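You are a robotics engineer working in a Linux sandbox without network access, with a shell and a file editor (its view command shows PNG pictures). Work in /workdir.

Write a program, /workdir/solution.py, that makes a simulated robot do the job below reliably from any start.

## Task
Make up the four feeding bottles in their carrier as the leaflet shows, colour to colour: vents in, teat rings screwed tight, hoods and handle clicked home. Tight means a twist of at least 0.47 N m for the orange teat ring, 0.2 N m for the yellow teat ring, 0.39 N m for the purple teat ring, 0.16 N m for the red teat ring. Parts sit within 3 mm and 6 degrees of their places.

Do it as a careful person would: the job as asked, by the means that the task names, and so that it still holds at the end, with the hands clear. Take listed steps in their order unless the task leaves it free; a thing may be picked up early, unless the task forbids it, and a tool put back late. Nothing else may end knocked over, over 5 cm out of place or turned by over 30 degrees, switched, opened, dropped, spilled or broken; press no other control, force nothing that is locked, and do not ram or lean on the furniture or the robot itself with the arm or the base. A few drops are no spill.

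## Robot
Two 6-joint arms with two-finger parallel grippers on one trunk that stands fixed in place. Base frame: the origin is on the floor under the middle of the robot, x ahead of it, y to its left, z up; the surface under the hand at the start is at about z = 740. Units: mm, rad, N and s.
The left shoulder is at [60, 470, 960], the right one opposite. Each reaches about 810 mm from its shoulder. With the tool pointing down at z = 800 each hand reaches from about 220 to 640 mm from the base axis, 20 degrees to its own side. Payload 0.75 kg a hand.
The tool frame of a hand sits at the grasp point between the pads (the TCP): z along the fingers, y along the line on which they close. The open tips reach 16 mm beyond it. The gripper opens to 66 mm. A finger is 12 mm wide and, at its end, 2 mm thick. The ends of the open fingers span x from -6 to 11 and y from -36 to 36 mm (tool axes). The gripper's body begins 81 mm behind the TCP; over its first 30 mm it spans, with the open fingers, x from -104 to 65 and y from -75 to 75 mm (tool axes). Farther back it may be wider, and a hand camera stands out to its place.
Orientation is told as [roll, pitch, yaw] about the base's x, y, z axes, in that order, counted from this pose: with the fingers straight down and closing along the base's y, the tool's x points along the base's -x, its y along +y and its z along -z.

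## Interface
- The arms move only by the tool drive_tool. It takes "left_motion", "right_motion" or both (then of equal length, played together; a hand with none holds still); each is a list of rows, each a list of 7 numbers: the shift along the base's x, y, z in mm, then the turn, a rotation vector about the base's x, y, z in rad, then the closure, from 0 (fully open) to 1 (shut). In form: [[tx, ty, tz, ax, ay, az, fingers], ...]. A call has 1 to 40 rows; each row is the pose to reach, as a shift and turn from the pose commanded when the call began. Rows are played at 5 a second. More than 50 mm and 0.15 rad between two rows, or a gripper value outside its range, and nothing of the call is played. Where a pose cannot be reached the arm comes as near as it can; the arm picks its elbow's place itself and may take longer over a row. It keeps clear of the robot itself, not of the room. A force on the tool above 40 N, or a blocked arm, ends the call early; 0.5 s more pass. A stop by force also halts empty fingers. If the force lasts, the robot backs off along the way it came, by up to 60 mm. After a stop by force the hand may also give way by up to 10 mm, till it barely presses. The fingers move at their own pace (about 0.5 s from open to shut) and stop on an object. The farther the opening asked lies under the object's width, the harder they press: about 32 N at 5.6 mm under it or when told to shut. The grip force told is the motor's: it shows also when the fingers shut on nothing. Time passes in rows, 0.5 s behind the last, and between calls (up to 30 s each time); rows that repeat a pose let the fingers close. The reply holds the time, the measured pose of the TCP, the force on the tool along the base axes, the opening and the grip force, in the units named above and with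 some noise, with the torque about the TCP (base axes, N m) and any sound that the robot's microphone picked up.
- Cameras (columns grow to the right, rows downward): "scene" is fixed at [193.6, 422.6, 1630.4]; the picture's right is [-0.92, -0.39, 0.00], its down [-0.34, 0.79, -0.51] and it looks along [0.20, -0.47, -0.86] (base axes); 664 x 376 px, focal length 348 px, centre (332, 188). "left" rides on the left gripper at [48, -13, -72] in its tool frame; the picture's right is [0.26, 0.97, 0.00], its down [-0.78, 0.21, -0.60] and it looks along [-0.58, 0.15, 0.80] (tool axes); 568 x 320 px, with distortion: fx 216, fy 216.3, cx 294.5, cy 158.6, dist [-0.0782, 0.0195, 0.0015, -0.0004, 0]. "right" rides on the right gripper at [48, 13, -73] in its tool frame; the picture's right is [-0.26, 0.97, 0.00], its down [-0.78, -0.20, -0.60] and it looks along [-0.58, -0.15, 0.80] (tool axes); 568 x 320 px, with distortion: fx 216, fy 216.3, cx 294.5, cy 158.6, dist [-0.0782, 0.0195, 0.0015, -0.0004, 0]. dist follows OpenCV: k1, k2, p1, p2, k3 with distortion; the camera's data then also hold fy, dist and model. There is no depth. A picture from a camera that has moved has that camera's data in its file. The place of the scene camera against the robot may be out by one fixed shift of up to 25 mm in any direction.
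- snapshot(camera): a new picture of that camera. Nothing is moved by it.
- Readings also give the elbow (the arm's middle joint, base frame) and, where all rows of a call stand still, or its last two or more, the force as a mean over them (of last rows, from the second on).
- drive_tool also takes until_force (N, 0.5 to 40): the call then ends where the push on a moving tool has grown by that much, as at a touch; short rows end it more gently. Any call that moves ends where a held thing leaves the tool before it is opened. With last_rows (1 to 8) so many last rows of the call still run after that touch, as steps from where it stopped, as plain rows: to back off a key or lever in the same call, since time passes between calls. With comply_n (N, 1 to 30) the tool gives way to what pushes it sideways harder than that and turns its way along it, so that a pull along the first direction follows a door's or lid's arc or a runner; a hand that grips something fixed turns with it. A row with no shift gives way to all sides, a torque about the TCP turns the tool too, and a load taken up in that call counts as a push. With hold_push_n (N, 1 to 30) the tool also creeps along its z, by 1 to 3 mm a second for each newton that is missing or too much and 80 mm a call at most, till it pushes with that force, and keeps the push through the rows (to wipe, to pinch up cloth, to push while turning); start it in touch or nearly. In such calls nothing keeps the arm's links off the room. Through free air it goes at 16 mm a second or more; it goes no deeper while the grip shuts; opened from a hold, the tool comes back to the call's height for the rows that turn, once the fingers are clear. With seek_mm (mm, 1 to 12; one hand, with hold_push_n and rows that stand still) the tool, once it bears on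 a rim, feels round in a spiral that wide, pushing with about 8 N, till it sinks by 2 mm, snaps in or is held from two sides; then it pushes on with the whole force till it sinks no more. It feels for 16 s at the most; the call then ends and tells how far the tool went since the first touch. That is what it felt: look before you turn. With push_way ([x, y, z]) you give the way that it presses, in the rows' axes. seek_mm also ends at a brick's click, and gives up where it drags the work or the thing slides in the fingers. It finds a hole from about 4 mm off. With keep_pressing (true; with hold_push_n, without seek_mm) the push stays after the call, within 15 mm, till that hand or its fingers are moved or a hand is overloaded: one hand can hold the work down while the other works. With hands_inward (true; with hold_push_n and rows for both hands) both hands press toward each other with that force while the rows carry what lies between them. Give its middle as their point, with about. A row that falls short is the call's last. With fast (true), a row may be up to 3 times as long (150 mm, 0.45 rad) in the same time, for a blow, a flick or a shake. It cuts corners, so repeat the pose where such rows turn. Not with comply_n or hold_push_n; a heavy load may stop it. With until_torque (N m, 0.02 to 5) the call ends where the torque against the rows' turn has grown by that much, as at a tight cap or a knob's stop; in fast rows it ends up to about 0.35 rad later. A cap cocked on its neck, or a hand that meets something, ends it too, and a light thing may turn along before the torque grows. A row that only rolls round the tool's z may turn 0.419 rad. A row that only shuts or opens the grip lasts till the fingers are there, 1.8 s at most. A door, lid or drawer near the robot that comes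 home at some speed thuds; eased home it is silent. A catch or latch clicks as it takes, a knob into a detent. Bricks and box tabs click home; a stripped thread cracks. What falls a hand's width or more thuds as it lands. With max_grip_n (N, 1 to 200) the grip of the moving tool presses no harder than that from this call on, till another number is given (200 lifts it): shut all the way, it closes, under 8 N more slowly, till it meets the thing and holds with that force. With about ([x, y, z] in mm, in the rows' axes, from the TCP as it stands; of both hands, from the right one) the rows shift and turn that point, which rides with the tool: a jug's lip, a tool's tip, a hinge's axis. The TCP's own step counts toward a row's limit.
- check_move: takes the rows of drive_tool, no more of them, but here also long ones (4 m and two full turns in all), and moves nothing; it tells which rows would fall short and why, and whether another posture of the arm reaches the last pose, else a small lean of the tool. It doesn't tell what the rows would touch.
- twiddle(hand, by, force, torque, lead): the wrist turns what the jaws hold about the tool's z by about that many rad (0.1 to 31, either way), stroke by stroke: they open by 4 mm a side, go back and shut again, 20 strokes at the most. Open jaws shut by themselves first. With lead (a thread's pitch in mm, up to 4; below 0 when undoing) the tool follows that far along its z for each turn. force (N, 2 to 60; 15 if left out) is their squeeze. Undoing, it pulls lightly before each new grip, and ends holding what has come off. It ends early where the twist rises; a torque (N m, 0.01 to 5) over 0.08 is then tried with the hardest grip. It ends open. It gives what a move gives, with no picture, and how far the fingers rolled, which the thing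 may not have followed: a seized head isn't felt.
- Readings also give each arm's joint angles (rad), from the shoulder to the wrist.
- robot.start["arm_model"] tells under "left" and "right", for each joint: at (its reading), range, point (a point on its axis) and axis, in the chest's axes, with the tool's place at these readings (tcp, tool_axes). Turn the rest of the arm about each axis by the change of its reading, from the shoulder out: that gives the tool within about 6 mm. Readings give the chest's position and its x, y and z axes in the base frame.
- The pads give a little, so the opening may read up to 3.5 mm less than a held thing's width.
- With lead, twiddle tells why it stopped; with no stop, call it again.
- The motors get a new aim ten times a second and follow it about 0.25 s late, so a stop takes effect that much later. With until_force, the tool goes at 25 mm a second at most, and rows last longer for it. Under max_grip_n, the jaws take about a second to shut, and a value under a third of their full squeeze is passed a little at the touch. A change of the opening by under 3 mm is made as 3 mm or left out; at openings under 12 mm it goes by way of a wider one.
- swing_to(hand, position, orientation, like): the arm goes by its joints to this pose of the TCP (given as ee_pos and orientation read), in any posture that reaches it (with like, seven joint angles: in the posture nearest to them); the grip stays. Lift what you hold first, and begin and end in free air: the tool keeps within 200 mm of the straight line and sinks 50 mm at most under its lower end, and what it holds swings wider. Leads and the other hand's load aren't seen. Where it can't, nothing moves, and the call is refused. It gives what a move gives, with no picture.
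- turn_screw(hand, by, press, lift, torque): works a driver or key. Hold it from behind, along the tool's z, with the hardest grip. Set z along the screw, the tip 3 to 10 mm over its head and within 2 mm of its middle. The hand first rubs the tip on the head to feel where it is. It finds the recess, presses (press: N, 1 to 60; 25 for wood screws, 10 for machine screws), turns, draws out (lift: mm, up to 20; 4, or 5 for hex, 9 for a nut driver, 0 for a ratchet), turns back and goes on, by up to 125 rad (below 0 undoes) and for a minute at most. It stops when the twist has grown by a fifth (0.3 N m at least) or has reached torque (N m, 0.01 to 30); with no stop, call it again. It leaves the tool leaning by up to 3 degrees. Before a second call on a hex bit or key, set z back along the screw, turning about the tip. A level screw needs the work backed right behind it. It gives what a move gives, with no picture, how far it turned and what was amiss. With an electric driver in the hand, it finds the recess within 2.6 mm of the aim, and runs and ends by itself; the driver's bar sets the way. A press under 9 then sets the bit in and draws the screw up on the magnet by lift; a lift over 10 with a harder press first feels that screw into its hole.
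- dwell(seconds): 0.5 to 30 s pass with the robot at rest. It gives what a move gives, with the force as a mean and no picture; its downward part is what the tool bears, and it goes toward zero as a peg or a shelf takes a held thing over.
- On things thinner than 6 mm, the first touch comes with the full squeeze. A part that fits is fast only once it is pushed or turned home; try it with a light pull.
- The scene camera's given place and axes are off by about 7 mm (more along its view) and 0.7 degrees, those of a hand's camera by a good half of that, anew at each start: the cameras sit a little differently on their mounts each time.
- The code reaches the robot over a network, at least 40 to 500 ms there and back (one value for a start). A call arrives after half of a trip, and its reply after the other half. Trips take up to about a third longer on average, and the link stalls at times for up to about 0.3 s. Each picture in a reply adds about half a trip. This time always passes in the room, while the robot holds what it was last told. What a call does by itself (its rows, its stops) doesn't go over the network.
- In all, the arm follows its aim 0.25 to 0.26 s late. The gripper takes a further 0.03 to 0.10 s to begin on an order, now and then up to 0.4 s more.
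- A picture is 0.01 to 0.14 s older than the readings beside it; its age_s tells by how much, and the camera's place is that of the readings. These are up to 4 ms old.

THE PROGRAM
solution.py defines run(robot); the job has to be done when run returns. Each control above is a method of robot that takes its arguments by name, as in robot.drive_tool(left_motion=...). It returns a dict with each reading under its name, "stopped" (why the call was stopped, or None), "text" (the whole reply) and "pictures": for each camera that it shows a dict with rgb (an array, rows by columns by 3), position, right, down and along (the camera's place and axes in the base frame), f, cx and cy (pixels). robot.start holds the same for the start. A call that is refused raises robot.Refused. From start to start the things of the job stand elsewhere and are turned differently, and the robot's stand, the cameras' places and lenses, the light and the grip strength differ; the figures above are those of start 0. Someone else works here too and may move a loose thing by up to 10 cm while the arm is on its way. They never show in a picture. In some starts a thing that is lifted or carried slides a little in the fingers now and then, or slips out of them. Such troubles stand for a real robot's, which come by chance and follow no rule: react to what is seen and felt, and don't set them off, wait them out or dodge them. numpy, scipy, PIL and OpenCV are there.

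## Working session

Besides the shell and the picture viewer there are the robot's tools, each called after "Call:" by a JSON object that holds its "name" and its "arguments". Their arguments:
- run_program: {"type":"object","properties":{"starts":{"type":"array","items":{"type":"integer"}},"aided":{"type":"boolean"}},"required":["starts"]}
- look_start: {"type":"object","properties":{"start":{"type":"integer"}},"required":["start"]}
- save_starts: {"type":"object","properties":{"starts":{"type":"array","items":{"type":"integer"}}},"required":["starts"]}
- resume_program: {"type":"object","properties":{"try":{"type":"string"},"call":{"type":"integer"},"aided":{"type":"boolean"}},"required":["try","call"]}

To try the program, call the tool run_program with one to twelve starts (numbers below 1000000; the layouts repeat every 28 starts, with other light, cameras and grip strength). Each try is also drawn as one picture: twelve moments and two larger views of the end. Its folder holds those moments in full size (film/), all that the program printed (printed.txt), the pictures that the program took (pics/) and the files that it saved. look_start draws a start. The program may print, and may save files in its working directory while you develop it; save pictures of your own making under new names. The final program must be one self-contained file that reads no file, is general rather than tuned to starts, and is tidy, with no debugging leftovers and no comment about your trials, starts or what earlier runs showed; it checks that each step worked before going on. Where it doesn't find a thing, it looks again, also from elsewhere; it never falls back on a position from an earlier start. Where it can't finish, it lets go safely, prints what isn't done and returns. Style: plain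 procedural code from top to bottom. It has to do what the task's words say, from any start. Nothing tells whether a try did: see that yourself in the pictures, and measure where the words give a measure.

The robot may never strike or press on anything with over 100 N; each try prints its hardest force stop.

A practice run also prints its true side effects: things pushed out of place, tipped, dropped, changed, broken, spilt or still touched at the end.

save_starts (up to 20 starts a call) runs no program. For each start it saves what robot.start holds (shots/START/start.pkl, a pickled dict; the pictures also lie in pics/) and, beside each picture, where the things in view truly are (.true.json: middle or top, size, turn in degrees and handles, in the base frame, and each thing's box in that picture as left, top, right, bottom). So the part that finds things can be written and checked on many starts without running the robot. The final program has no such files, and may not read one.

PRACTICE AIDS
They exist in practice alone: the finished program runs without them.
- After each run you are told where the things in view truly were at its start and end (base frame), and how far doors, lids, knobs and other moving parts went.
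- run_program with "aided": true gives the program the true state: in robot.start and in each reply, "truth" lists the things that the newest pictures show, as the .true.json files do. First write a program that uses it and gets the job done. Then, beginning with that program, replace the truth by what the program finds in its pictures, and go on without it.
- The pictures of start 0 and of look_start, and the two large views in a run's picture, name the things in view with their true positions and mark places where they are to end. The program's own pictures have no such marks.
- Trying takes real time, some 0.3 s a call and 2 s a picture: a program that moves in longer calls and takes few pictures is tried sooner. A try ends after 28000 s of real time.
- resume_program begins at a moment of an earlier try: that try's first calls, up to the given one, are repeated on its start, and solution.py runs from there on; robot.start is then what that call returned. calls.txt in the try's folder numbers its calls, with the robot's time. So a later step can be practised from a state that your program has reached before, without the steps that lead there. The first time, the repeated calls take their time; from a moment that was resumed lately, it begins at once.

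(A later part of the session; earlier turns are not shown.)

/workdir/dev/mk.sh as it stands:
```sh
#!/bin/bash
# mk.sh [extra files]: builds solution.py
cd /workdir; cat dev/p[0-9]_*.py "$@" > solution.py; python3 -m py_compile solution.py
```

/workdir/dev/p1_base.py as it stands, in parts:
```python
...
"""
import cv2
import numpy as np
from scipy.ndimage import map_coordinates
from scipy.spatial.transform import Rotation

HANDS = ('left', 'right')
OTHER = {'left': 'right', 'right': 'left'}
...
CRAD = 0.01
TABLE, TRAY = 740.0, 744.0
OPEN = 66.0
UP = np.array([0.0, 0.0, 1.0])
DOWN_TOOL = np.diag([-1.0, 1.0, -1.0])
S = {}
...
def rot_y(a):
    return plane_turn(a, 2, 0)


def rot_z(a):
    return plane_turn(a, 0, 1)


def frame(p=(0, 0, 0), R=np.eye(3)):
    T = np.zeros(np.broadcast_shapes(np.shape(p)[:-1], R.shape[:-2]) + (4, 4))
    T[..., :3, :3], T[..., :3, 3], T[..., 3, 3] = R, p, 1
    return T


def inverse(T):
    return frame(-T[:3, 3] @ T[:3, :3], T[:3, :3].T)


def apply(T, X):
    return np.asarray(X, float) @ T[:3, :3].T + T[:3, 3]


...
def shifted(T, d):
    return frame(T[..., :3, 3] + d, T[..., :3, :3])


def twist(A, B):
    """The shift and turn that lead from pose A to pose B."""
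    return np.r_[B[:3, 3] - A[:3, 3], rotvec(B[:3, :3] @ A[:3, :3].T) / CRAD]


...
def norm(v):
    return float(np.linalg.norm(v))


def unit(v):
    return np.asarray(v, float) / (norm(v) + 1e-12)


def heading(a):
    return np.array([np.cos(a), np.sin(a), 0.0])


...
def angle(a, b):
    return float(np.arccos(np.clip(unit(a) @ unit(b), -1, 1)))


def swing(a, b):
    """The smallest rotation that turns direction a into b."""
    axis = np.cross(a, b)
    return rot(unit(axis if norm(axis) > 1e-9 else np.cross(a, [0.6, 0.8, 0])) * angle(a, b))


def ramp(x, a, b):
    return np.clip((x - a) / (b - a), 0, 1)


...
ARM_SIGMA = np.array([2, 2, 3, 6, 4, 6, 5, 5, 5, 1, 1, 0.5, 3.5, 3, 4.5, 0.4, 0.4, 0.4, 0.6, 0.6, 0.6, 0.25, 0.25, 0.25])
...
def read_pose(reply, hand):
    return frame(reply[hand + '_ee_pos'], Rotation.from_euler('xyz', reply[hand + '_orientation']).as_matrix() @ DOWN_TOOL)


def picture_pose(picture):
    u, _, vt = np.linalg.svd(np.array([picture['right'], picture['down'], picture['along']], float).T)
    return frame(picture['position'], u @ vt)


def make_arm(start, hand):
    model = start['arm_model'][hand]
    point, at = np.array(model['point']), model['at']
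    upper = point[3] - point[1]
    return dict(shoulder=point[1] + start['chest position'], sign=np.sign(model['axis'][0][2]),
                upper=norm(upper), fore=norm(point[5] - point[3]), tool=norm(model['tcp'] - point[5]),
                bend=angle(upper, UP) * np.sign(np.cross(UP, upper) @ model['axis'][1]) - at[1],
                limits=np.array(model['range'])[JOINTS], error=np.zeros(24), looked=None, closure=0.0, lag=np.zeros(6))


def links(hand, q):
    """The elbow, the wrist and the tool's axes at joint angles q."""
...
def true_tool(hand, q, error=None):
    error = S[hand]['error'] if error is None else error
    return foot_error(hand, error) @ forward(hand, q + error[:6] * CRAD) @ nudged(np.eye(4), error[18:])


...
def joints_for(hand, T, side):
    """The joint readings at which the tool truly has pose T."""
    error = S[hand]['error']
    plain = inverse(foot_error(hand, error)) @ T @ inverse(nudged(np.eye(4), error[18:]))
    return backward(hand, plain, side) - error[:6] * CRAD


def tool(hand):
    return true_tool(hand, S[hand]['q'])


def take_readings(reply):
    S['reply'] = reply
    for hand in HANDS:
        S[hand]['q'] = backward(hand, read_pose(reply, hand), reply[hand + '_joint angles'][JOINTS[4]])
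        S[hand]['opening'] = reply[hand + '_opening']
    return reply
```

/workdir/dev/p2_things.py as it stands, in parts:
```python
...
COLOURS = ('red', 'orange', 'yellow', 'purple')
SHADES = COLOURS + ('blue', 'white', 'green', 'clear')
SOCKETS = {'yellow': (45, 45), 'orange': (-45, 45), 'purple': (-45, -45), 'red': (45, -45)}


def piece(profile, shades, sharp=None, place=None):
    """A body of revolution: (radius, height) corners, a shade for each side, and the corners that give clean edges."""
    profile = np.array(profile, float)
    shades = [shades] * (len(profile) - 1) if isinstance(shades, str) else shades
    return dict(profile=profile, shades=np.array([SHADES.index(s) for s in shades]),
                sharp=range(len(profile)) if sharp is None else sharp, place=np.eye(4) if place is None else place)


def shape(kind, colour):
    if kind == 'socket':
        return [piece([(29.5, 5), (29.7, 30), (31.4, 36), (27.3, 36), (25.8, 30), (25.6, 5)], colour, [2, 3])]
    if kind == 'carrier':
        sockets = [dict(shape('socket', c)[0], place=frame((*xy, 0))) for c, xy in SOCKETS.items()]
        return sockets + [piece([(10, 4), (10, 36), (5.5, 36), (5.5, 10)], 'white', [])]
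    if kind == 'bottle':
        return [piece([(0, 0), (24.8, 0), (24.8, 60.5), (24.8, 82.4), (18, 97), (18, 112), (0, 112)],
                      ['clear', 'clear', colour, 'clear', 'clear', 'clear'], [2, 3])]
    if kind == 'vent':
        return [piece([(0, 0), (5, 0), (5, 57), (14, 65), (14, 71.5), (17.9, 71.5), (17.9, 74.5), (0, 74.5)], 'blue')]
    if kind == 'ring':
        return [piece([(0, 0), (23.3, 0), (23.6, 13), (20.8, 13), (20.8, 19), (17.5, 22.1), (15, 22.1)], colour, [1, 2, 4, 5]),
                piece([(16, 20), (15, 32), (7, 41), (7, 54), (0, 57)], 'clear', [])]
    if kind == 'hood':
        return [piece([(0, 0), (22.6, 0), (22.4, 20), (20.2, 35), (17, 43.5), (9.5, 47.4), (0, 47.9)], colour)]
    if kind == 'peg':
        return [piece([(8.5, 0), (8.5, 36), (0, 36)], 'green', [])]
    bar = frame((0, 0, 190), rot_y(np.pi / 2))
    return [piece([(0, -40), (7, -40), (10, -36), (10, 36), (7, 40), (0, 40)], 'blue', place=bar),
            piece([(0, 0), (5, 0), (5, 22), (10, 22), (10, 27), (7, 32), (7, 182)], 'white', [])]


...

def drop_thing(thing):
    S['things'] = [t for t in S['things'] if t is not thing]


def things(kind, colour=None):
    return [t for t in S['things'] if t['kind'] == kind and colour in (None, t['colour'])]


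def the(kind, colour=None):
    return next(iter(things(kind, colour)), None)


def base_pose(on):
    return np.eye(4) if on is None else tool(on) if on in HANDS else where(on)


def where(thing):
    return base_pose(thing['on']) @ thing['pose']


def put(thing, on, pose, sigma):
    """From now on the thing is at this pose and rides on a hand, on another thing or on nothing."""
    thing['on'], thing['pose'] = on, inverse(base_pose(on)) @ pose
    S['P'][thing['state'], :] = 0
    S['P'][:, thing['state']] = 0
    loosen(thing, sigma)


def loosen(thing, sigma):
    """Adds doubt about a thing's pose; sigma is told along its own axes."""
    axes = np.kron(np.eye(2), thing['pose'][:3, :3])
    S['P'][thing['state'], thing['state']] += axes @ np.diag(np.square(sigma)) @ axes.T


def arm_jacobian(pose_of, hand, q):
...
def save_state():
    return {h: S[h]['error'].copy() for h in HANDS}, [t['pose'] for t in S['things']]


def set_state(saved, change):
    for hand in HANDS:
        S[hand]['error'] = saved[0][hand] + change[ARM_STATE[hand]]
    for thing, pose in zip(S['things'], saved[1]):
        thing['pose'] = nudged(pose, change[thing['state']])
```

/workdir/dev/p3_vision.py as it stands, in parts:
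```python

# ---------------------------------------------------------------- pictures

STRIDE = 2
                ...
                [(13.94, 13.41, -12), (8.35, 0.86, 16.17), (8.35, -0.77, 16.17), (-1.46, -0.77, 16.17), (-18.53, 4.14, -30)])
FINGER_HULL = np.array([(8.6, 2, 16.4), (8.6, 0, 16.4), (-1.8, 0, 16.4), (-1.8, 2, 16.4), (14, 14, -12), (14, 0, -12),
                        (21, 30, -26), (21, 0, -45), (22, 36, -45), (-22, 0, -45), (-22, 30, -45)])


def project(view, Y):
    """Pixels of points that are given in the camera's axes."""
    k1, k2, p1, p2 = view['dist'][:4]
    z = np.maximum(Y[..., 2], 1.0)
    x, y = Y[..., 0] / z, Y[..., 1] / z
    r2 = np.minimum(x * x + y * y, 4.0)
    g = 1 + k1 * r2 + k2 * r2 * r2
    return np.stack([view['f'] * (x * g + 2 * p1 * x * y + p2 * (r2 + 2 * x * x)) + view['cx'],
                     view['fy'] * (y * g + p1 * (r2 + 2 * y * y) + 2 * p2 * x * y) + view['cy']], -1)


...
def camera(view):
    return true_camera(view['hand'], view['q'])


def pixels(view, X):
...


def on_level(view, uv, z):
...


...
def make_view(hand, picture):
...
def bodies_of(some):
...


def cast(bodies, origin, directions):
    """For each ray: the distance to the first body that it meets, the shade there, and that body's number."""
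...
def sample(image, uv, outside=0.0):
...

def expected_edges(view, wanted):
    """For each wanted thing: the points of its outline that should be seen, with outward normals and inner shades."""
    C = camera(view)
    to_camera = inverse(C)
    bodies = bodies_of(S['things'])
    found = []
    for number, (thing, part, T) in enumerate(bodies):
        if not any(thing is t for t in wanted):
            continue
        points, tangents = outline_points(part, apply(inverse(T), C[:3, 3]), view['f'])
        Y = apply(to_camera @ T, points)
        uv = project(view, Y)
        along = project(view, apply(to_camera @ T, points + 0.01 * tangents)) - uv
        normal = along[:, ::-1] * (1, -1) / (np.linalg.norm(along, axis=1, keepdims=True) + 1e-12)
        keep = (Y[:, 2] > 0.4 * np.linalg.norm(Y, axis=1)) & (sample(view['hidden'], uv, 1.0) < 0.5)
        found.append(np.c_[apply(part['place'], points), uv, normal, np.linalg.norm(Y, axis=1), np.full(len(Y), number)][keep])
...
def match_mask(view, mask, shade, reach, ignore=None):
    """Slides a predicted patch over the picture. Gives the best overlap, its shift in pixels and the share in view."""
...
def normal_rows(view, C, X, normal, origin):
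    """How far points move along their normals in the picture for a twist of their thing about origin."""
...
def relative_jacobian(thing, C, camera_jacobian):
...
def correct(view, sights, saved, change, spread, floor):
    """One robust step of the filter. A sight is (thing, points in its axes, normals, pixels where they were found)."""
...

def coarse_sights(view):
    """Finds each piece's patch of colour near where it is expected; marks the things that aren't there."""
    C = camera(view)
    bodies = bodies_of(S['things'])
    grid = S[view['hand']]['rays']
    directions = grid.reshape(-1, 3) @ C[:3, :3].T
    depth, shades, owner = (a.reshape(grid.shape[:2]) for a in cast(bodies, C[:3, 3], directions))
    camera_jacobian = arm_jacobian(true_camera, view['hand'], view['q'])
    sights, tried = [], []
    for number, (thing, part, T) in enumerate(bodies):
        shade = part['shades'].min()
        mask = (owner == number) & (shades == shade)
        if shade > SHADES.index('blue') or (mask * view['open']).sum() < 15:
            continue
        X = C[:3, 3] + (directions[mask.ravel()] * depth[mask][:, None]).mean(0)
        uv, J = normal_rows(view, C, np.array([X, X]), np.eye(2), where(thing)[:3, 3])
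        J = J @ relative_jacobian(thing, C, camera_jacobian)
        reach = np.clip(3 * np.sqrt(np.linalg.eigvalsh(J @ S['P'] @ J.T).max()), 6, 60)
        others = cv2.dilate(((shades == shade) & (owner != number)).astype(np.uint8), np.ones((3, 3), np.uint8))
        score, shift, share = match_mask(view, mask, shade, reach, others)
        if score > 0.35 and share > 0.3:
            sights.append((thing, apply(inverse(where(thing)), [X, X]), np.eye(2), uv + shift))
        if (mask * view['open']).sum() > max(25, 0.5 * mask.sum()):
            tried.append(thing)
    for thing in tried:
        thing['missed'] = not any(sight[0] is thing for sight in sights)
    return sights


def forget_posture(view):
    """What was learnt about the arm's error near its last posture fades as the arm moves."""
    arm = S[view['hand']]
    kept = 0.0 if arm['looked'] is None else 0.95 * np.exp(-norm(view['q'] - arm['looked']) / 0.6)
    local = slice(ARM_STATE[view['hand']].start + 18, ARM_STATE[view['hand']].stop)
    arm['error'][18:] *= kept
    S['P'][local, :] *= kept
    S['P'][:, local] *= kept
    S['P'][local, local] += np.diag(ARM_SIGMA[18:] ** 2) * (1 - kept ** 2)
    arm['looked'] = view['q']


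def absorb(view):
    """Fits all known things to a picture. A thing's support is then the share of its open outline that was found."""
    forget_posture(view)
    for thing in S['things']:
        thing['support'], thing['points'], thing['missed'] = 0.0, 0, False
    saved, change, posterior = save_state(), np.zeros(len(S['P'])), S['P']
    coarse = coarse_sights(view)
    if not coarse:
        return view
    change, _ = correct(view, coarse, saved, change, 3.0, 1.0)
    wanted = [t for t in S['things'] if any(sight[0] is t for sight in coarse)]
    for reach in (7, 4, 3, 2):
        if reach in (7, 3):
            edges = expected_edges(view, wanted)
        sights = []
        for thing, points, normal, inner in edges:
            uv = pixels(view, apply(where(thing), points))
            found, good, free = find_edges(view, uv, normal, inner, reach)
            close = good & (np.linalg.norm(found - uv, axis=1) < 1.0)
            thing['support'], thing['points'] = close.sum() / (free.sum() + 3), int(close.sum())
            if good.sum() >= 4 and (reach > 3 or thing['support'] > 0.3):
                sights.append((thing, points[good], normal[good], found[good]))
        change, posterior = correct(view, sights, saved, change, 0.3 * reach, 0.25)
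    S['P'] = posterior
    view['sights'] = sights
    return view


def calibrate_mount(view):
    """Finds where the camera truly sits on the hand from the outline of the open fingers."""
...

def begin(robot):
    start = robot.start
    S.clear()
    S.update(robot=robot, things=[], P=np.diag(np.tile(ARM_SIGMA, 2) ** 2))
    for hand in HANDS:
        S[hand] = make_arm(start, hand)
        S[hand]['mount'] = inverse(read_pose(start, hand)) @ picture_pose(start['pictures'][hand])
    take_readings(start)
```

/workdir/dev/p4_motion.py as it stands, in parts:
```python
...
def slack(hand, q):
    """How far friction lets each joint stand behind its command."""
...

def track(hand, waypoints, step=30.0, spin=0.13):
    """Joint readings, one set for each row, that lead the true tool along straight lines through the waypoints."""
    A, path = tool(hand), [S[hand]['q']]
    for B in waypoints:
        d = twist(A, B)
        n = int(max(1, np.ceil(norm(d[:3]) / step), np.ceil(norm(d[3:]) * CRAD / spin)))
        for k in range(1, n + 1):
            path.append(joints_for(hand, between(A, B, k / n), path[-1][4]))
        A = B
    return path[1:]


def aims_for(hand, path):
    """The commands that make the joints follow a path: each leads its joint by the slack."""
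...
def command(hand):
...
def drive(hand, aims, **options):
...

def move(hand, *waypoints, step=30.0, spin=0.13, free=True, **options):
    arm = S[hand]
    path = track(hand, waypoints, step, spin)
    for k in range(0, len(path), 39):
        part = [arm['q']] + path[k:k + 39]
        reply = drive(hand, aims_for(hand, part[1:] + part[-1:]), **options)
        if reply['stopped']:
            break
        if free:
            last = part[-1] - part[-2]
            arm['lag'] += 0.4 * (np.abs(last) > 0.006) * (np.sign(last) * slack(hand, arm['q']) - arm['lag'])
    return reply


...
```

View /workdir/v/a.png

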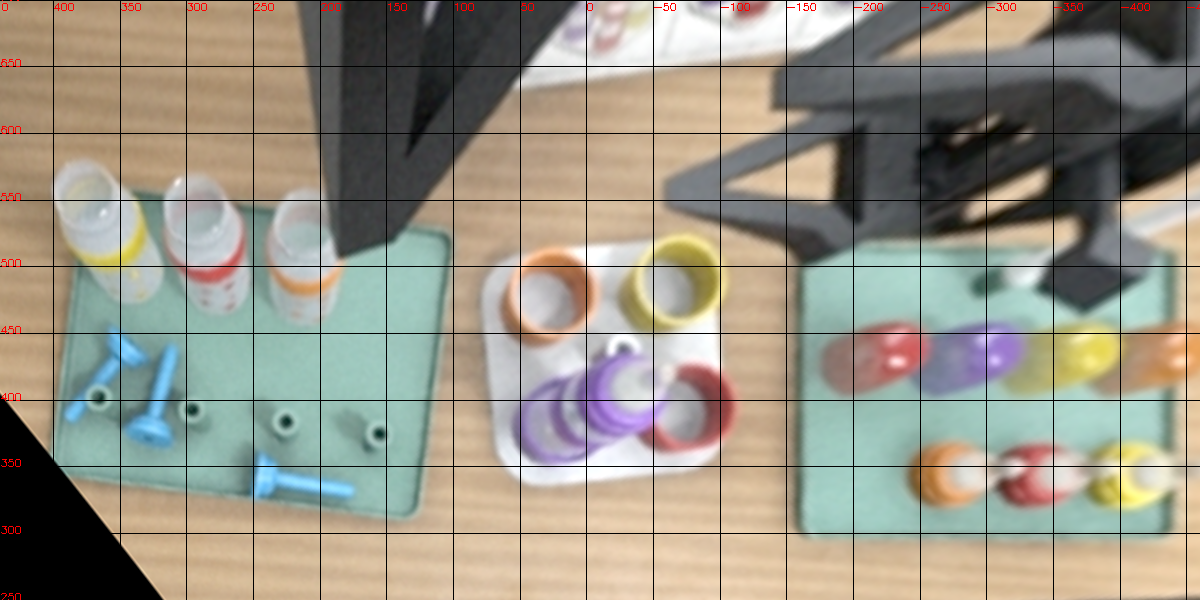

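```bash
cd /workdir/dev; python3 - <<'E'
s=open('p2_things.py').read()
a=s.index("    if kind == 'peg':"); b=s.index("def drop_thing(")
s=s[:a]+'''    if kind == 'tray':
        return [piece([(8.5, 0), (8.5, 36), (0, 36)], 'green', [], frame((*xy, 0))) for xy in PEGS[colour]]
    return [piece([(0, -36), (6, -36), (8, -33), (8, 33), (6, 36), (0, 36)], 'blue', place=frame((0, 0, 187), rot_y(np.pi / 2))),
            piece([(0, 0), (5, 0), (5, 36), (10, 36), (10, 41), (7, 46), (7, 181)], 'white', [5, 6])]


def cylinder(r, a, b):
    """A row of: middle, axis, radius, half length, rounding."""
    a, b = (np.array(p if np.ndim(p) else (0, 0, p), float) for p in (a, b))
    return np.r_[(a + b) / 2, unit(b - a), r, norm(b - a) / 2, 0]


def bulk(kind, colour):
    """The room that a thing takes up."""
    if kind == 'carrier':
        parts = [(31.5, (*xy, 0), (*xy, 36)) for xy in SOCKETS.values()] + [(10, 0, 36), (105, 0, 5)]
    elif kind == 'tray':
        corners = [(108, 138, 6), (-108, 138, 6), (-108, -138, 6), (108, -138, 6)]
        parts = [(9, (*xy, 0), (*xy, 36)) for xy in PEGS[colour]] + [(4, corners[k - 1], corners[k]) for k in range(4)]
    else:
        parts = {'bottle': [(25, 0, 85), (22.5, 85, 92), (19.5, 92, 112)], 'vent': [(5, 0, 60), (14, 60, 71), (18, 71, 74.5)],
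                 'ring': [(23.8, 0, 14), (21, 14, 22), (16, 22, 36), (8, 36, 57)], 'hood': [(23, 0, 30), (21, 30, 42), (16, 42, 48)],
                 'handle': [(7.5, 0, 181), (10, 36, 42), (8.5, (-36, 0, 187), (36, 0, 187))]}[kind]
    return np.array([cylinder(*part) for part in parts])


def standing(xy, yaw=0.0):
    """How unsure the pose of a thing that stands on something is."""
    return np.array([xy, xy, 0.3, 0.3, 0.3, yaw])


def add_thing(kind, colour, pose, sigma):
    n = len(S['P'])
    free = [k for k in range(48, n + 1, 6) if all(t['state'].start != k for t in S['things'])][0]
    S['P'] = np.pad(S['P'], (0, 6 * (free == n)))
    thing = dict(kind=kind, colour=colour, state=slice(free, free + 6), pieces=shape(kind, colour), bulk=bulk(kind, colour),
                 name=colour + ' ' + kind if colour else kind, support=0.0, shown=False, lost=False)
    S['things'].append(thing)
    put(thing, None, pose, sigma)
    return thing


'''+s[b:]
s=s.replace("""'red': (45, -45)}
""","""'red': (45, -45)}
ROW = (-99, -33, 33, 99)
ROWS = {'bottle': 50.5, 'ring': -62.0, 'hood': 22.0}
PEGS = {'left': [(-55, y) for y in ROW], 'right': [(82, 0)]}
""")
s=s.replace('''def base_pose(on):''','''def among(thing, some):
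    return any(thing is t for t in some)


def riders(on):
    return [t for t in S['things'] if t['on'] is on or (on in HANDS and t['on'] == on)]


def family(thing):
    return [thing] + [t for rider in riders(thing) for t in family(rider)]


def held_by(hand):
    return next(iter(riders(hand)), None)


def base_pose(on):''')
s=s.replace('''    """Adds doubt about a thing's pose; sigma is told along its own axes."""
    axes = np.kron(np.eye(2), thing['pose'][:3, :3])
    S['P'][thing['state'], thing['state']] += axes @ np.diag(np.square(sigma)) @ axes.T
''','''    """Adds doubt about a thing's pose; sigma is told along the axes of what it rides on."""
    S['P'][thing['state'], thing['state']] += np.diag(np.square(sigma))
''')
open('p2_things.py','w').write(s)

s=open('p3_vision.py').read()
a=s.index("FINGER_HULL"); b=s.index("def project(")
s=s[:a]+'''FINGER_HULL = np.array([(8.6, 2, 16.4), (8.6, 0, 16.4), (-1.8, 0, 16.4), (-1.8, 2, 16.4), (14, 14, -12), (14, 0, -12),
                        (20, 21, -28), (23, 5, -45), (24, 27, -45), (-24, 5, -45), (-24, 27, -45)])


'''+s[b:]
s=s.replace("        if not any(thing is t for t in wanted):","        if not among(thing, wanted):")
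a=s.index("def coarse_sights("); b=s.index("def forget_posture(")
s=s[:a]+'''def render(view, bodies):
    """On the small grid: the points that the rays meet, the shades there and the numbers of the bodies."""
    C, grid = camera(view), S[view['hand']]['rays']
    directions = grid.reshape(-1, 3) @ C[:3, :3].T
    depth, shades, owner = cast(bodies, C[:3, 3], directions)
    return (C[:3, 3] + directions * depth[:, None]).reshape(grid.shape), shades.reshape(grid.shape[:2]), owner.reshape(grid.shape[:2])


def coarse_sights(view, wanted):
    """Finds each piece's patch of colour near where it is expected; marks the things that should be in plain view."""
    C = camera(view)
    bodies = bodies_of(S['things'])
    points, shades, owner = render(view, bodies)
    camera_jacobian = arm_jacobian(true_camera, view['hand'], view['q'])
    sights = []
    for number, (thing, part, T) in enumerate(bodies):
        shade = part['shades'].min()
        mask = (owner == number) & (shades == shade)
        area = (mask * view['open']).sum()
        if not among(thing, wanted) or shade > SHADES.index('blue') or area < 12:
            continue
        X = points[mask].mean(0)
        uv, J = normal_rows(view, C, np.array([X, X]), np.eye(2), where(thing)[:3, 3])
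        J = J @ relative_jacobian(thing, C, camera_jacobian)
        reach = np.clip(3 * np.sqrt(np.linalg.eigvalsh(J @ S['P'] @ J.T).max()), 6, 90)
        others = cv2.dilate(((shades == shade) & (owner != number)).astype(np.uint8), np.ones((3, 3), np.uint8))
        score, shift, share = match_mask(view, mask, shade, reach, others)
        if score > 0.35 and share > 0.3:
            sights.append((thing, apply(inverse(where(thing)), [X, X]), np.eye(2), uv + shift))
        thing['shown'] |= area > max(25, 0.5 * mask.sum()) and sample(1 - view['hidden'], uv[:1])[0] > 0.5
    return sights


'''+s[b:]
a=s.index("def absorb("); b=s.index("    change, _ = correct(view, coarse")
s=s[:a]+'''def absorb(view, wanted):
    """Fits things to a picture. A thing's support is then the share of its open outline that was found."""
    for thing in wanted:
        thing['support'], thing['shown'] = 0.0, False
    saved, change, posterior = save_state(), np.zeros(len(S['P'])), S['P']
    coarse = coarse_sights(view, wanted)
    if not coarse:
        return
'''+s[b:]
s=s.replace("    wanted = [t for t in S['things'] if any(sight[0] is t for sight in coarse)]","    wanted = [t for t in wanted if any(sight[0] is t for sight in coarse)]")
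s=s.replace("""            thing['support'], thing['points'] = close.sum() / (free.sum() + 3), int(close.sum())
""","""            thing['support'] = close.sum() / (free.sum() + 3)
""")
s=s.replace("""    view['sights'] = sights
    return view
""","")
a=s.index("def begin(robot)")
s=s[:a].rstrip()+"\n"
open('p3_vision.py','w').write(s)
s=open('p1_base.py').read()
s=s.replace("closure=0.0, lag=np.zeros(6))","closure=0.0, lag=np.zeros(6), mounted=0)")
open('p1_base.py','w').write(s)
E
cat > p4_find.py <<'E'


# ---------------------------------------------------------------- finding things

# How a thing can come to rest: the tilt of its axis and the height of its foot over the floor.
RESTS = {'socket': [(0, -4)], 'bottle': [(0, 0), (1.571, 24.8)], 'vent': [(0, 0), (1.39, 5)], 'ring': [(0, 0), (1.85, 23)],
         'hood': [(0, 0), (3.142, 48), (1.65, 22.5)], 'handle': [(0, 0), (1.571, 8)]}
IN_HAND = np.array([2.0, 0.4, 2.0, 0.6, 2.5, 0.6])


def upright(thing):
    return where(thing)[2, 2] > 0.95


def doubt(thing, xy):
    """How unsure the pose of a loose thing is when its place is known to xy."""
    if thing['kind'] == 'handle' or not upright(thing):
        tilt = 1.5 if upright(thing) else 6.0
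        return np.array([xy, xy, tilt / 2, tilt, tilt, min(xy, 15) + 3])
    return standing(xy, xy * 0.6 if thing['kind'] == 'carrier' else 0.0)


def refit(view, thing, pose, sigma):
    """Tries a new pose for a thing, which is kept if the picture bears it out."""
    saved, P, on, supports = save_state(), S['P'].copy(), thing['on'], [(t['support'], t['shown']) for t in S['things']]
    put(thing, on if on in HANDS else None, pose, np.zeros(6))
    loosen(thing, sigma if np.ndim(sigma) else doubt(thing, sigma))
    absorb(view, family(thing))
    if max(t['support'] for t in family(thing)) > 0.55:
        thing['lost'] = False
        return True
    S['P'], thing['on'] = P, on
    set_state(saved, np.zeros(len(P)))
    for t, (support, shown) in zip(S['things'], supports):
        t['support'], t['shown'] = support, shown
    return False


def best_rest(view, blob, kind, colour, shade, anyhow):
    """The pose at which a kind of thing best explains a patch of colour, and how well."""
    pieces = shape(kind, colour)
    tinted = pieces[0]['profile'][np.nonzero(pieces[0]['shades'] == shade)[0][:, None] + (0, 1)].reshape(-1, 2)
    middle = apply(pieces[0]['place'], (0, 0, np.average(tinted[:, 1], weights=tinted[:, 0] + 1)))
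    centre = np.argwhere(blob).mean(0)[::-1] * STRIDE
    reach = 4 + 0.25 * STRIDE * np.ptp(np.argwhere(blob), axis=0).max()
    best = (0.0, None)
    for tilt, height in RESTS[kind][:None if anyhow or kind == 'vent' else 1]:
        for yaw in np.arange(0, 6.28, 0.262) if 0 < tilt < 3 else np.arange(0, 3.14, 0.262) if kind == 'handle' else [0.0]:
            R = rot_z(yaw) @ rot_y(tilt)
            level, uv = TRAY + height + R[2] @ middle, centre
            for _ in range(3):
                pose = frame(on_level(view, uv, level) - R @ middle, R)
                mask = render(view, [(None, part, pose @ part['place']) for part in pieces])[1] == shade
                if not 0.3 < (mask * view['open']).sum() / blob.sum() < 3:
                    break
                score, shift, share = match_mask(view, mask, shade, reach)
                uv = uv + shift
                if share > 0.6 and score > best[0]:
                    best = (score, frame(on_level(view, uv, level) - R @ middle, R))
                if norm(shift) < 5 or score < 0.4:
                    break
    return best


def on_a_tray(view, point):
    if 'trays' not in view:
        view['trays'] = np.zeros(view['open'].shape, np.uint8)
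        green = cv2.morphologyEx(np.uint8(view['small'][SHADES.index('green')] > 0.5), cv2.MORPH_CLOSE, np.ones((5, 5), np.uint8))
        for contour in cv2.findContours(green, cv2.RETR_EXTERNAL, cv2.CHAIN_APPROX_SIMPLE)[0]:
            if cv2.contourArea(contour) > 400:
                cv2.fillConvexPoly(view['trays'], cv2.convexHull(contour), 1)
    return sample(view['trays'].astype(np.float32), pixels(view, point[None]) / STRIDE)[0] > 0.3


def wanted_kinds(colour):
    """The kinds of thing of a colour whose place isn't known."""
    counts = {'vent': 4, 'handle': 1} if colour is None else {'bottle': 1, 'ring': 1, 'hood': 1}
    kinds = [kind for kind, n in counts.items() if sum(not t['lost'] for t in things(kind, colour)) < n]
    return kinds + ['socket'] * (colour is not None and all(t['lost'] for t in things('carrier')))


def carrier_pose(sockets):
    """The pose of the carrier that fits at least three of the sockets found."""
    best = (2, None)
    for colour, a in sockets:
        for other, b in sockets:
            if other != colour:
                d, e = b - a, np.subtract(SOCKETS[other], SOCKETS[colour])
                R = rot_z(np.arctan2(d[1], d[0]) - np.arctan2(e[1], e[0]))
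                pose = frame((a + b) / 2 - R @ np.r_[SOCKETS[colour] + e / 2, 0], R)
                best = max(best, (len({c for c, p in sockets if norm(apply(pose, (*SOCKETS[c], 0)) - p) < 14}), pose), key=lambda o: o[0])
    return best[1]


def enter(view, kind, colour, pose):
    """Takes up a thing that was found, as a new one or as the lost one."""
    lost = [t for t in things(kind, colour) if t['lost']]
    if lost:
        return refit(view, min(lost, key=lambda t: norm(where(t)[:3, 3] - pose[:3, 3])), pose, 12.0)
    thing = add_thing(kind, colour, pose, np.zeros(6))
    if not refit(view, thing, pose, 12.0 if 'desk' in S else 40.0):
        drop_thing(thing)


def discover(view):
    """Looks for missing things among the patches of colour that nothing explains."""
    if not any(wanted_kinds(colour) for colour in COLOURS + (None,)):
        return
    bodies = bodies_of([t for t in S['things'] if not t['lost']])
    shades = render(view, bodies)[1]
    sockets = []
    for shade, colour in enumerate(COLOURS + (None,)):
        explained = cv2.dilate(np.uint8(shades == shade), np.ones((5, 5), np.uint8))
        count, labels = cv2.connectedComponents(np.uint8(view['small'][shade] * view['open'] > 0.5) * (1 - explained))
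        found = []
        for blob in (labels == k for k in range(1, count) if wanted_kinds(colour)):
            spot = on_level(view, np.argwhere(blob).mean(0)[::-1] * STRIDE, TRAY + 30)
            if blob.sum() >= 14 and 150 < spot[0] < 900 and abs(spot[1]) < 750:
                fits = [(*best_rest(view, blob, kind, colour, shade, 'desk' in S), kind) for kind in wanted_kinds(colour)]
                found.append(max(fits, key=lambda fit: fit[0]))
        for score, pose, kind in sorted((fit for fit in found if fit[0] > 0.5), key=lambda fit: -fit[0]):
            if kind == 'socket':
                sockets.append((colour, pose[:3, 3]))
            elif kind in wanted_kinds(colour):
                if apply(inverse(S['desk']), pose[:3, 3])[0] < 230 if 'desk' in S else on_a_tray(view, pose[:3, 3]):
                    enter(view, kind, colour, pose)
    pose = carrier_pose(sockets)
    if pose is not None:
        enter(view, 'carrier', None, pose)


def look(hand):
    """Takes a picture with a hand's camera and brings all that it shows up to date."""
    view = make_view(hand, S['robot'].snapshot(camera=hand)['pictures'][hand])
    forget_posture(view)
    if S[hand]['mounted'] < 2 and view['opening'] > 63:
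        S[hand]['mounted'] += calibrate_mount(view)
    for thing in S['things']:
        if thing['on'] is None or thing['on'] in HANDS:
            loosen(thing, 0.03 * doubt(thing, 5) if thing['on'] is None else 0.15 * IN_HAND)
    absorb(view, S['things'])
    for thing in S['things'][:]:
        support = max(t['support'] for t in family(thing))
        if support > 0.5:
            thing['lost'] = False
        elif thing['shown'] and support < 0.3 and thing['on'] is None:
            thing['lost'] = not (refit(view, thing, where(thing), 5.0) or refit(view, thing, where(thing), 35.0))
        elif thing['shown'] and support < 0.3 and thing['on'] in HANDS:
            refit(view, thing, where(thing), 3 * IN_HAND)
    discover(view)
    return view
E
git mv p4_motion.py p6_motion.py 2>/dev/null || mv p4_motion.py p6_motion.py
cat > p5_plan.py <<'E'


# ---------------------------------------------------------------- room to move

# Balls (x, y, z, radius) in the tool's axes; a finger's y counts from its pad.
FINGER = np.array([(0, 1.2, 14.5, 2), (6.5, 1.2, 14.5, 2), (-1.5, 2.5, 8, 3), (7, 2.5, 8, 3), (-2.5, 4.5, 0, 4.8), (7, 4.5, 0, 4.8),
                   (-4.5, 7.5, -10, 7), (8, 7.5, -10, 7), (-7, 11, -22, 9), (10, 11, -22, 9), (-11, 15, -36, 11), (13, 15, -36, 11),
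                   (-13, 16, -52, 13), (14, 16, -52, 13)])
PALM = np.array([(x, y, -87, 20) for x in (-8, 8) for y in range(-60, 61, 24)]
                + [(x, y, z, 17) for x, z in ((-96.5, -110.8), (-78.3, -119.2)) for y in (-10, 10)]
                + [(-52, 0, -120, 16), (-18, 0, -118, 27), (5, 0, -120, 27), (0, 0, -155, 31), (0, 0, -185, 33), (0, 0, -205, 34)])
LENS = np.array([(53, 15, -81, 15), (35, 10, -87, 10)])
LEVERS = np.array([450, 450, 400, 150, 200, 110])
AZIMUTHS = np.radians(np.arange(0, 360, 5))
BACK = 60.0


def solids_of(some):
    rows = [np.zeros((0, 9))]
    for thing in some:
        T = where(thing)
        rows.append(np.c_[apply(T, thing['bulk'][:, :3]), thing['bulk'][:, 3:6] @ T[:3, :3].T, thing['bulk'][:, 6:]])
    return np.concatenate(rows)


def load_balls(hand):
    """Balls, in the tool's axes, that line what the hand holds."""
    balls = [np.zeros((0, 4))]
    for row in solids_of(family(held_by(hand)) if held_by(hand) else []):
        axes, r = swing(UP, row[3:6]), min(row[6], 8.0)
        around = [heading(a) * (row[6] - r) for a in np.arange(0, 6.28, 0.785 if row[6] > 10 else 7)]
        along = np.linspace(-1, 1, 2 + int(row[7] / 12)) * max(row[7] - 0.7 * r, 0)
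        X = np.array([row[:3] + axes @ (out + UP * z) for out in around for z in along])
        balls.append(np.c_[apply(inverse(tool(hand)), X), np.full(len(X), r)])
    return np.concatenate(balls)


def arm_balls(hand, q, opening, load=np.zeros((0, 4))):
    """The balls of the fingers, the hand, its load and the forearm for a list of postures."""
    fingers = FINGER + np.broadcast_to(opening, len(q))[:, None, None] * np.array([0, 0.5, 0, 0])
    rigid = np.concatenate([PALM, LENS * (1, np.sign(S[hand]['mount'][1, 3]), 1, 1), load])
    balls = np.concatenate([fingers, fingers * (1, -1, 1, 1), np.broadcast_to(rigid, (len(q), *rigid.shape))], 1)
    T = true_tool(hand, q)
    balls[..., :3] = balls[..., :3] @ T[:, :3, :3].transpose(0, 2, 1) + T[:, None, :3, 3]
    elbow, wrist, _ = links(hand, q)
    forearm = wrist[:, None] + np.linspace(0.13, 1, 7)[:, None] * (elbow - wrist)[:, None]
    return np.concatenate([balls, np.concatenate([forearm, np.full((len(q), 7, 1), 35.0)], 2)], 1)


def arm_solids(hand, q=None, opening=None):
    balls = arm_balls(hand, np.reshape(S[hand]['q'] if q is None else q, (-1, 6)), S[hand]['opening'] if opening is None else opening)
    balls = balls.reshape(-1, 4)
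    return np.c_[balls[:, :3], np.tile((0, 0, 1, 0, 0), (len(balls), 1)), balls[:, 3]]


def solids_but(thing=None):
    return solids_of([t for t in S['things'] if thing is None or not among(t, family(thing))])


def clearance(hand, q, opening, solids, load=np.zeros((0, 4))):
    """For each posture: the least gap to the solids, the table, the leaflet and what may lie beside the trays."""
    balls = arm_balls(hand, q, opening, load)
    X, r = balls[..., :3].reshape(-1, 3), balls[..., 3].ravel()
    if 'desk' in S:
        x, y, z = apply(inverse(S['desk']), X).T
        gap = np.minimum.reduce([z, 0.85 * (170 + 0.6 * z - x), np.maximum.reduce([480 - np.abs(y), z - 110, -200 - x])]) - r
    else:
        gap = X[:, 2] - TRAY - 200 - r
    reach = np.hypot(solids[:, 6], solids[:, 7]) + solids[:, 8] + 30
    for row, size in zip(solids, reach):
        near = np.nonzero((np.abs(X[:, 0] - row[0]) < size + r) & (np.abs(X[:, 1] - row[1]) < size + r) & (np.abs(X[:, 2] - row[2]) < size + r))[0]
        if len(near):
            d = X[near] - row[:3]
            along = d @ row[3:6]
            a, b = np.sqrt(np.maximum((d * d).sum(1) - along ** 2, 0)) - row[6], np.abs(along) - row[7]
            distance = np.hypot(np.maximum(a, 0), np.maximum(b, 0)) + np.minimum(np.maximum(a, b), 0) - row[8] - r[near]
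            gap[near] = np.minimum(gap[near], distance)
    return np.minimum(gap.reshape(len(q), -1).min(1), 30)


def strain(q):
    """How awkward a posture is; infinite where it leaves no room for corrections."""
    _, shoulder, elbow, forearm, wrist, roll = np.moveaxis(q, -1, 0)
    good = (shoulder < 1.15) & (elbow > 0.55) & (elbow < 2.85) & (np.abs(forearm) < 2.6) & (np.abs(roll) < 2.8)
    good &= (wrist > -1.7) & (wrist < 2.08) & (np.abs(wrist) > 0.25)
    return np.where(good, 2 * ramp(elbow, 0.9, 0.5) + ramp(np.abs(wrist), 0.6, 0.2) + 0.15 * forearm ** 2 + 0.05 * roll ** 2, np.inf)


def postures(hand, lines):
    """For lines of tool poses: the joint angles along each on the better side of the wrist, and the strain."""
    q = np.array([joints_for(hand, lines, side) for side in (1, -1)])
    cost = np.where(np.abs(q - q[:, :, :1]).max((2, 3)) < 0.9, strain(q).max(2), np.inf)
    return q[cost.argmin(0), np.arange(len(lines))], cost.min(0)


def backed(T, by):
    return shifted(T, -by * T[..., :3, 2])


def rate(hand, thing, pose, lift, tools, wide, width):
    """The cost of taking or leaving a thing at a pose, for each tool pose (in its axes), and the joint angles there."""
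    T = pose @ tools
    lines = np.stack([backed(T, BACK * k / 3) for k in range(4)] + [shifted(T, UP * lift * k / 3) for k in (1, 2, 3)], 1)
    q, cost = postures(hand, lines)
    wide, width = np.broadcast_to(wide, len(T)), np.broadcast_to(width, len(T))
    actual = thing['on'], thing['pose']
    thing['on'], thing['pose'] = None, pose
    with_it, without = solids_but(), solids_but(thing)
    thing['on'], thing['pose'] = actual
    gap = np.full(len(T), 30.0)
    for k in range(7):
        good = np.nonzero(np.isfinite(cost) & (gap > 0.3))[0]
        if len(good):
            here = clearance(hand, q[good, k], wide[good] if k < 4 else width[good], with_it if k < 4 else without)
            gap[good] = np.minimum(gap[good], here)
    return np.where(gap > 0.3, cost + 8 * np.exp(-np.maximum(gap, 0) / 3), np.inf), q[:, 0]


def route(hand, goal):
    """Postures through which the arm gets to the goal without touching anything; None if there are none."""
    start, held = S[hand]['q'], held_by(hand)
    solids, load = np.concatenate([solids_but(held), arm_solids(OTHER[hand])]), load_balls(hand)
    opening = S[hand]['opening'] if held else max(S[hand]['opening'], OPEN * (1 - S[hand]['closure']))
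    ends = np.array([start, goal])
    given = clearance(hand, ends, opening, solids, load) - 1.5
    axis = held['pose'][:3, 2] if held else UP
    level = min(true_tool(hand, ends)[:, 2, :3] @ axis) - 0.35 if held and held['kind'] == 'bottle' else -2
    nodes = [start, goal]
    for q in ends:
        T = true_tool(hand, q)
        inward = unit((S[hand]['shoulder'] - T[:3, 3]) * (1, 1, 0))
        for rise, back in ((50, 0), (100, 0), (170, 0), (80, 50), (170, 80), (260, 120)):
            nodes.append(joints_for(hand, shifted(T, UP * rise + inward * back), q[4]))
    nodes += [joints_for(hand, grasp_pose(S[hand]['shoulder'] + 330 * heading(S[hand]['sign'] * q[0]) + UP * 130, S[hand]['sign'] * q[0], 0.3), 1)
              for q in ends]
    nodes = nodes[:2] + [q for q in nodes[2:] if np.isfinite(strain(q))]

    def is_free(a, b, margin):
        q = np.linspace(a, b, 2 + int(norm((b - a) * LEVERS) / 18))
        need = np.minimum(margin, (given + 0.2 * np.linalg.norm((q[:, None] - ends) * LEVERS, axis=2)).min(1))
        return (clearance(hand, q, opening, solids, load) >= need).all() and (true_tool(hand, q)[:, 2, :3] @ axis >= level).all()

    random = np.random.default_rng(0)
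    for margin, extra in ((20, 0), (18, 25), (10, 25), (4, 0)):
        more = [nodes[random.integers(len(nodes))] + random.normal(0, 0.35, 6) * (0.5, 0.5, 0.7, 1.5, 1, 2) for _ in range(4 * extra)]
        nodes += [q for q in more if np.isfinite(strain(q)) and clearance(hand, q[None], opening, solids, load)[0] > margin][:extra]
        lengths = np.linalg.norm((np.array(nodes)[:, None] - nodes) * LEVERS, axis=2) + 60
        checked = set()
        for _ in range(90):
            distance, before = dijkstra(lengths, indices=1, return_predecessors=True)
            if not np.isfinite(distance[0]):
                break
            path = [0]
            while path[-1] != 1:
                path.append(before[path[-1]])
            for a, b in zip(path, path[1:]):
                if (a, b) not in checked and not is_free(nodes[a], nodes[b], margin):
                    lengths[a, b] = lengths[b, a] = np.inf
                    break
                checked.add((a, b))
            else:
                return [nodes[k] for k in path[1:]]
    return None


def tool_axes(azimuth, tilt, flip=0):
    """The fingers close level; they point down and, by tilt, toward the azimuth. The camera is behind unless flipped."""
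    return rot_z(azimuth) @ rot_y(-np.asarray(tilt)) @ DOWN_TOOL @ rot_z(np.pi * np.asarray(flip))


def grasp_pose(point, azimuth, tilt):
    return frame(point, tool_axes(azimuth, tilt))


def viewpoint(hand, target, distance, direction):
    """A posture from which the camera has the target in the open part of its picture, about along the direction."""
    azimuth, tilt, flip = (a.ravel() for a in np.meshgrid(AZIMUTHS[::3], np.radians(np.arange(-30, 81, 10)), (0, 1)))
    R, mount = tool_axes(azimuth, tilt, flip), S[hand]['mount']
    ray = mount[:3, :3] @ unit((0, -0.36, 1))
    solids = np.concatenate([solids_but(held_by(hand)), arm_solids(OTHER[hand])])
    for scale in (1, 1.25, 1.55):
        q, cost = postures(hand, frame(target - R @ (mount[:3, 3] + scale * distance * ray), R)[:, None])
        q = q[:, 0]
        cost = cost + 6 * np.arccos(np.clip(R @ ray @ unit(direction), -1, 1)) + 0.3 * np.abs(q - S[hand]['q']).sum(1)
        order = np.argsort(cost)[:min(60, np.isfinite(cost).sum())]
        free = order[clearance(hand, q[order], OPEN, solids, load_balls(hand)) > 25] if len(order) else order
        if len(free):
            return q[free[0]]
    return None
E
sed -i 's/^from scipy.spatial.transform/from scipy.sparse.csgraph import dijkstra\nfrom scipy.spatial.transform/' p1_base.py
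python3 - <<'E'
s=open('/workdir/dev/p6_motion.py').read()
a=s.index("def move(")
s=s[:a]+'''def follow(hand, path, free=True, **options):
    """Leads the joints through postures. In free air each joint that moved is known to trail by its slack."""
    arm = S[hand]
    last = path[-1] - ([arm['q']] + path)[-2]
    reply = drive(hand, aims_for(hand, path + path[-1:]), **options)
    if free and not reply['stopped']:
        arm['lag'] += 0.4 * (np.abs(last) > 0.006) * (np.sign(last) * slack(hand, arm['q']) - arm['lag'])
    return not reply['stopped']


def move(hand, *waypoints, step=25.0, **options):
    path = track(hand, waypoints, step)
    limits = S[hand]['limits']
    return follow(hand, [np.clip(q, limits[:, 0] + (0.03, 0.03, 0.25, 0.03, 0.03, 0.03), limits[:, 1] - 0.03) for q in path], **options)


def settle(hand, T, within=0.8, tries=3):
    for _ in range(tries):
        d = twist(tool(hand), T)
        if (norm(d[:3]) < within and norm(d[3:]) < within) or not move(hand, T):
            break


def set_opening(hand, opening):
    """The opening that the fingers take with the next move."""
    S[hand]['closure'] = float(np.clip(1 - opening / OPEN, 0, 1))


def set_grip(hand, opening, **options):
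    set_opening(hand, opening)
    return drive(hand, [command(hand)], **options)


def travel(hand, goal):
    """Takes the arm to a posture on a free way."""
    if goal is None:
        return False
    path = route(hand, goal)
    if path is None:
        return False
    return follow(hand, [q for q in path for _ in range(2)][:-1])


def outward(hand, point):
    d = point - S[hand]['shoulder']
    return np.arctan2(d[1], d[0])


def view_from(hand, target, distance, turn=0.0, lean=0.5):
    """Looks at a point from a distance; the sight line leans away from the shoulder and is turned about the vertical."""
    direction = heading(outward(hand, target) + turn) * np.sin(lean) - UP * np.cos(lean)
    if travel(hand, viewpoint(hand, np.asarray(target, float), distance, direction)):
        look(hand)
'''
s=s.replace("def track(hand, waypoints, step=30.0, spin=0.13):","def track(hand, waypoints, step):").replace("np.ceil(norm(d[3:]) * CRAD / spin)","np.ceil(norm(d[3:]) * CRAD / 0.12)")
open('/workdir/dev/p6_motion.py','w').write(s)
E
cat > p7_survey.py <<'E'


# ---------------------------------------------------------------- getting to know the table

def begin(robot):
    start = robot.start
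    S.clear()
    S.update(robot=robot, things=[], P=np.diag(np.tile(ARM_SIGMA, 2) ** 2))
    for hand in HANDS:
        S[hand] = make_arm(start, hand)
        S[hand]['mount'] = inverse(read_pose(start, hand)) @ picture_pose(start['pictures'][hand])
    take_readings(start)


def middle_of(kinds, otherwise):
    places = [where(t)[:3, 3] for kind in kinds for t in things(kind) if not t['lost']]
    return np.r_[np.mean(places, 0)[:2] if places else otherwise, TRAY + 30]


def missing(kinds):
    return [kind for colour in COLOURS + (None,) for kind in wanted_kinds(colour) if kind in kinds]


def add_tray(side, kinds):
    """Lays a tray under the rows of parts that stand on it."""
    rows = [np.array([where(t)[:3, 3] for t in things(kind)]) for kind in kinds]
    along = np.linalg.svd(np.concatenate([row - row.mean(0) for row in rows]))[2][0]
    R = rot_z(np.arctan2(-along[0] * np.sign(along[1]), abs(along[1])))
    middle = np.mean([row.mean(0) - R[:, 0] * ROWS[kind] for row, kind in zip(rows, kinds)], 0)
    return add_thing('tray', side, frame((*middle[:2], TRAY), R), np.zeros(6))


def survey():
    """Finds all the parts, and with them the errors of both arms."""
    groups = {'left': ('bottle', 'vent'), 'right': ('ring', 'hood', 'handle')}
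    for sweep in range(4):
        for hand in HANDS[::-1]:
            side = S[hand]['shoulder'][1] / abs(S[hand]['shoulder'][1])
            if sweep and not missing(groups[hand] + ('socket',)):
                continue
            wander = np.random.default_rng(sweep).uniform(-1, 1, 3) * (sweep > 0)
            for kinds, y, turn, lean in ((groups[hand], 280, 0.0, 0.4), (groups[hand], 280, 0.8, 0.55), (groups[hand], 280, -0.8, 0.3),
                                         (('carrier',), 20, -0.4, 0.5), (('carrier',), 20, 0.5, 0.8), (groups[hand], 280, 0.2, 0.75)):
                target = middle_of(kinds, (450, side * y + 20)) + 60 * wander * (1, 1, 0)
                view_from(hand, target, 360, side * turn + wander[2], lean)
        if not missing(RESTS):
            break
    else:
        return False
    trays = [where(add_tray('left', ('bottle',))), where(add_tray('right', ('ring', 'hood')))]
    across = trays[0][:3, 3] - trays[1][:3, 3]
    S['desk'] = frame((*where(the('carrier'))[:2, 3], TRAY), rot_z(np.arctan2(-across[0], across[1]) + 0.05))
    return True
E
cat > dbg.py <<'E'


# ---- dev only
import pickle, time, os, sys, functools
np.set_printoptions(precision=1,suppress=True,linewidth=220)
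cv2.setNumThreads(1)
class Spy:
    def __init__(s,r): s.r=r; s.start=r.start; s.Refused=r.Refused; s.n=0; s.truth=r.start.get('truth'); s.t=0
    def __getattr__(s,name):
        def f(**k):
            r=getattr(s.r,name)(**k); s.n+=1
            if 'time_s' in r: s.t=r['time_s']
            if name=='snapshot': s.truth=r.get('truth'); s.pic=r['pictures']
            else:
                extra=[l for l in r['text'].split('\n') if l and not l.startswith(('left_','right_','chest','time_s','left joints','right joints',' stops so','stops so'))]
                if extra: say('!!',*extra)
            return r
        return f
DEPTH=[0]
def say(*a): print(f"[{S['robot'].n} {S['robot'].t:.0f}]"+' '*DEPTH[0],*a,flush=True)
def brief(h,tag=''):
    r=S['reply']; T=tool(h)
    say(f"{tag} p={T[:3,3]} F={np.array(r.get(h+'_mean force',r[h+'_ft_force']))} T={r[h+'_torque']} op={r[h+'_opening']} gf={r[h+'_grip_force']}")
def state(): return {k:v for k,v in S.items() if k not in('robot',)}
def checkpoint(name):
    d=state(); d={**d,**{h:{k:v for k,v in S[h].items() if k!='rays'} for h in HANDS}}
    pickle.dump((d,S['robot'].n),open(f"ck_{S['robot'].n}_{name}.pkl",'wb'))
def restore(robot,path):
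    d,n=pickle.load(open(path,'rb')); S.clear(); S.update(d); S['robot']=robot; robot.n=n
    if 'left_ee_pos' in robot.start: take_readings(robot.start)
TRUE={'carrier':('bottle carrier',18),'bottle':('banded',56),'ring':('teat ring',28.5),'hood':('hood',24),'vent':('vent',37.2),'handle':('handle',97)}
def errors(only=None):
    out=[]
    for t in S['things']:
        if t['kind'] not in TRUE: continue
        key,h=TRUE[t['kind']]; T=where(t); c=apply(T,(0,0,h))
        cand=[u for u in S['robot'].truth or [] if key in u['name'] and (t['colour'] is None or t['colour'] in u['name'])]
        e=''
        if cand:
            u=min(cand,key=lambda u:norm(c-u['centre'])); d=c-u['centre']; dt=np.degrees(angle(T[:3,2],UP))-u['tilt']
            if t['kind']!='vent' or norm(d)<25 or t['shown']:
                if norm(d)>2.5 or abs(dt)>3 or t['on'] in HANDS: e='(%.0f,%.0f,%.0f|%.0f)'%(*d,dt)
        if t['shown'] or t['support']>0 or t['lost'] or (e and t['on'] in HANDS):
            out.append((t['colour'] or '')[:1]+t['kind'][0].upper()+('a' if t['kind']=='handle' else '')+('*' if t['on'] in HANDS else '')+('!' if t['lost'] else '')+'%d'%min(9,t['support']*10)+e)
    return ' '.join(out)
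def short(a):
    if isinstance(a,dict): return a.get('name','{}')
    if isinstance(a,np.ndarray): return str(a[:3,3]) if a.shape==(4,4) else str(a) if a.size<7 else 'arr'
    if isinstance(a,(tuple,list)): return '('+','.join(short(x) for x in a[:4])+')'
    if callable(a): return 'fn'
    return '%.2f'%a if isinstance(a,float) else str(a)
def trace(name,before=True,ck=False):
    f=globals()[name]
    def g(*a,**k):
        if ck and DEPTH[0]<=ck-1: checkpoint(name)
        if before: say(name,*[short(x) for x in a])
        DEPTH[0]+=1; t=time.process_time()
        try: r=f(*a,**k)
        finally: DEPTH[0]-=1
        if r is False or r is None and name in('route','viewpoint'): say(name,'FAILED',*([] if before else [short(x) for x in a]))
        return r
    globals()[name]=g
_look=look
def look(hand):
    t=time.process_time(); before=pickle.dumps({**state(),**{h:{k:v for k,v in S[h].items() if k!='rays'} for h in HANDS}}); v=_look(hand)
    p=dict(S['robot'].pic[hand]); p['rgb']=cv2.imencode('.png',p['rgb'])[1]
    os.makedirs('looks',exist_ok=True); pickle.dump((hand,p,before,S['robot'].truth),open(f"looks/{S['robot'].n}.pkl",'wb'))
    say('look',hand[0],'%.1fs'%(time.process_time()-t),errors()); return v
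_settle=settle
def settle(hand,T,*a,**k):
    d0=twist(tool(hand),T); n=S['robot'].n; _settle(hand,T,*a,**k); d=twist(tool(hand),T)
    if norm(d[:3])>1.3: say('settle',d0[:3],'->',d,S['robot'].n-n)
for _n in('route','viewpoint'): trace(_n,False)
E
cat > x9.py <<'E'
def run(robot):
    robot=Spy(robot); begin(robot); print(survey()); checkpoint('surveyed'); print(time.process_time())
    for h in HANDS: print(h,S[h]['mounted'],S[h]['error'])
    robot.snapshot(camera='scene')
    for t in S['things']: t['shown']=True
    print(errors())
E
sed -i '1,/^import numpy/s/^import cv2/import os\nos.environ["OPENBLAS_NUM_THREADS"] = "1"\nimport cv2/' p1_base.py; ./mk.sh dev/dbg.py dev/x9.py; df -h /workdir | tail -1
```

```text
/dev/vda        252G  2.2G   79G   3% /
```

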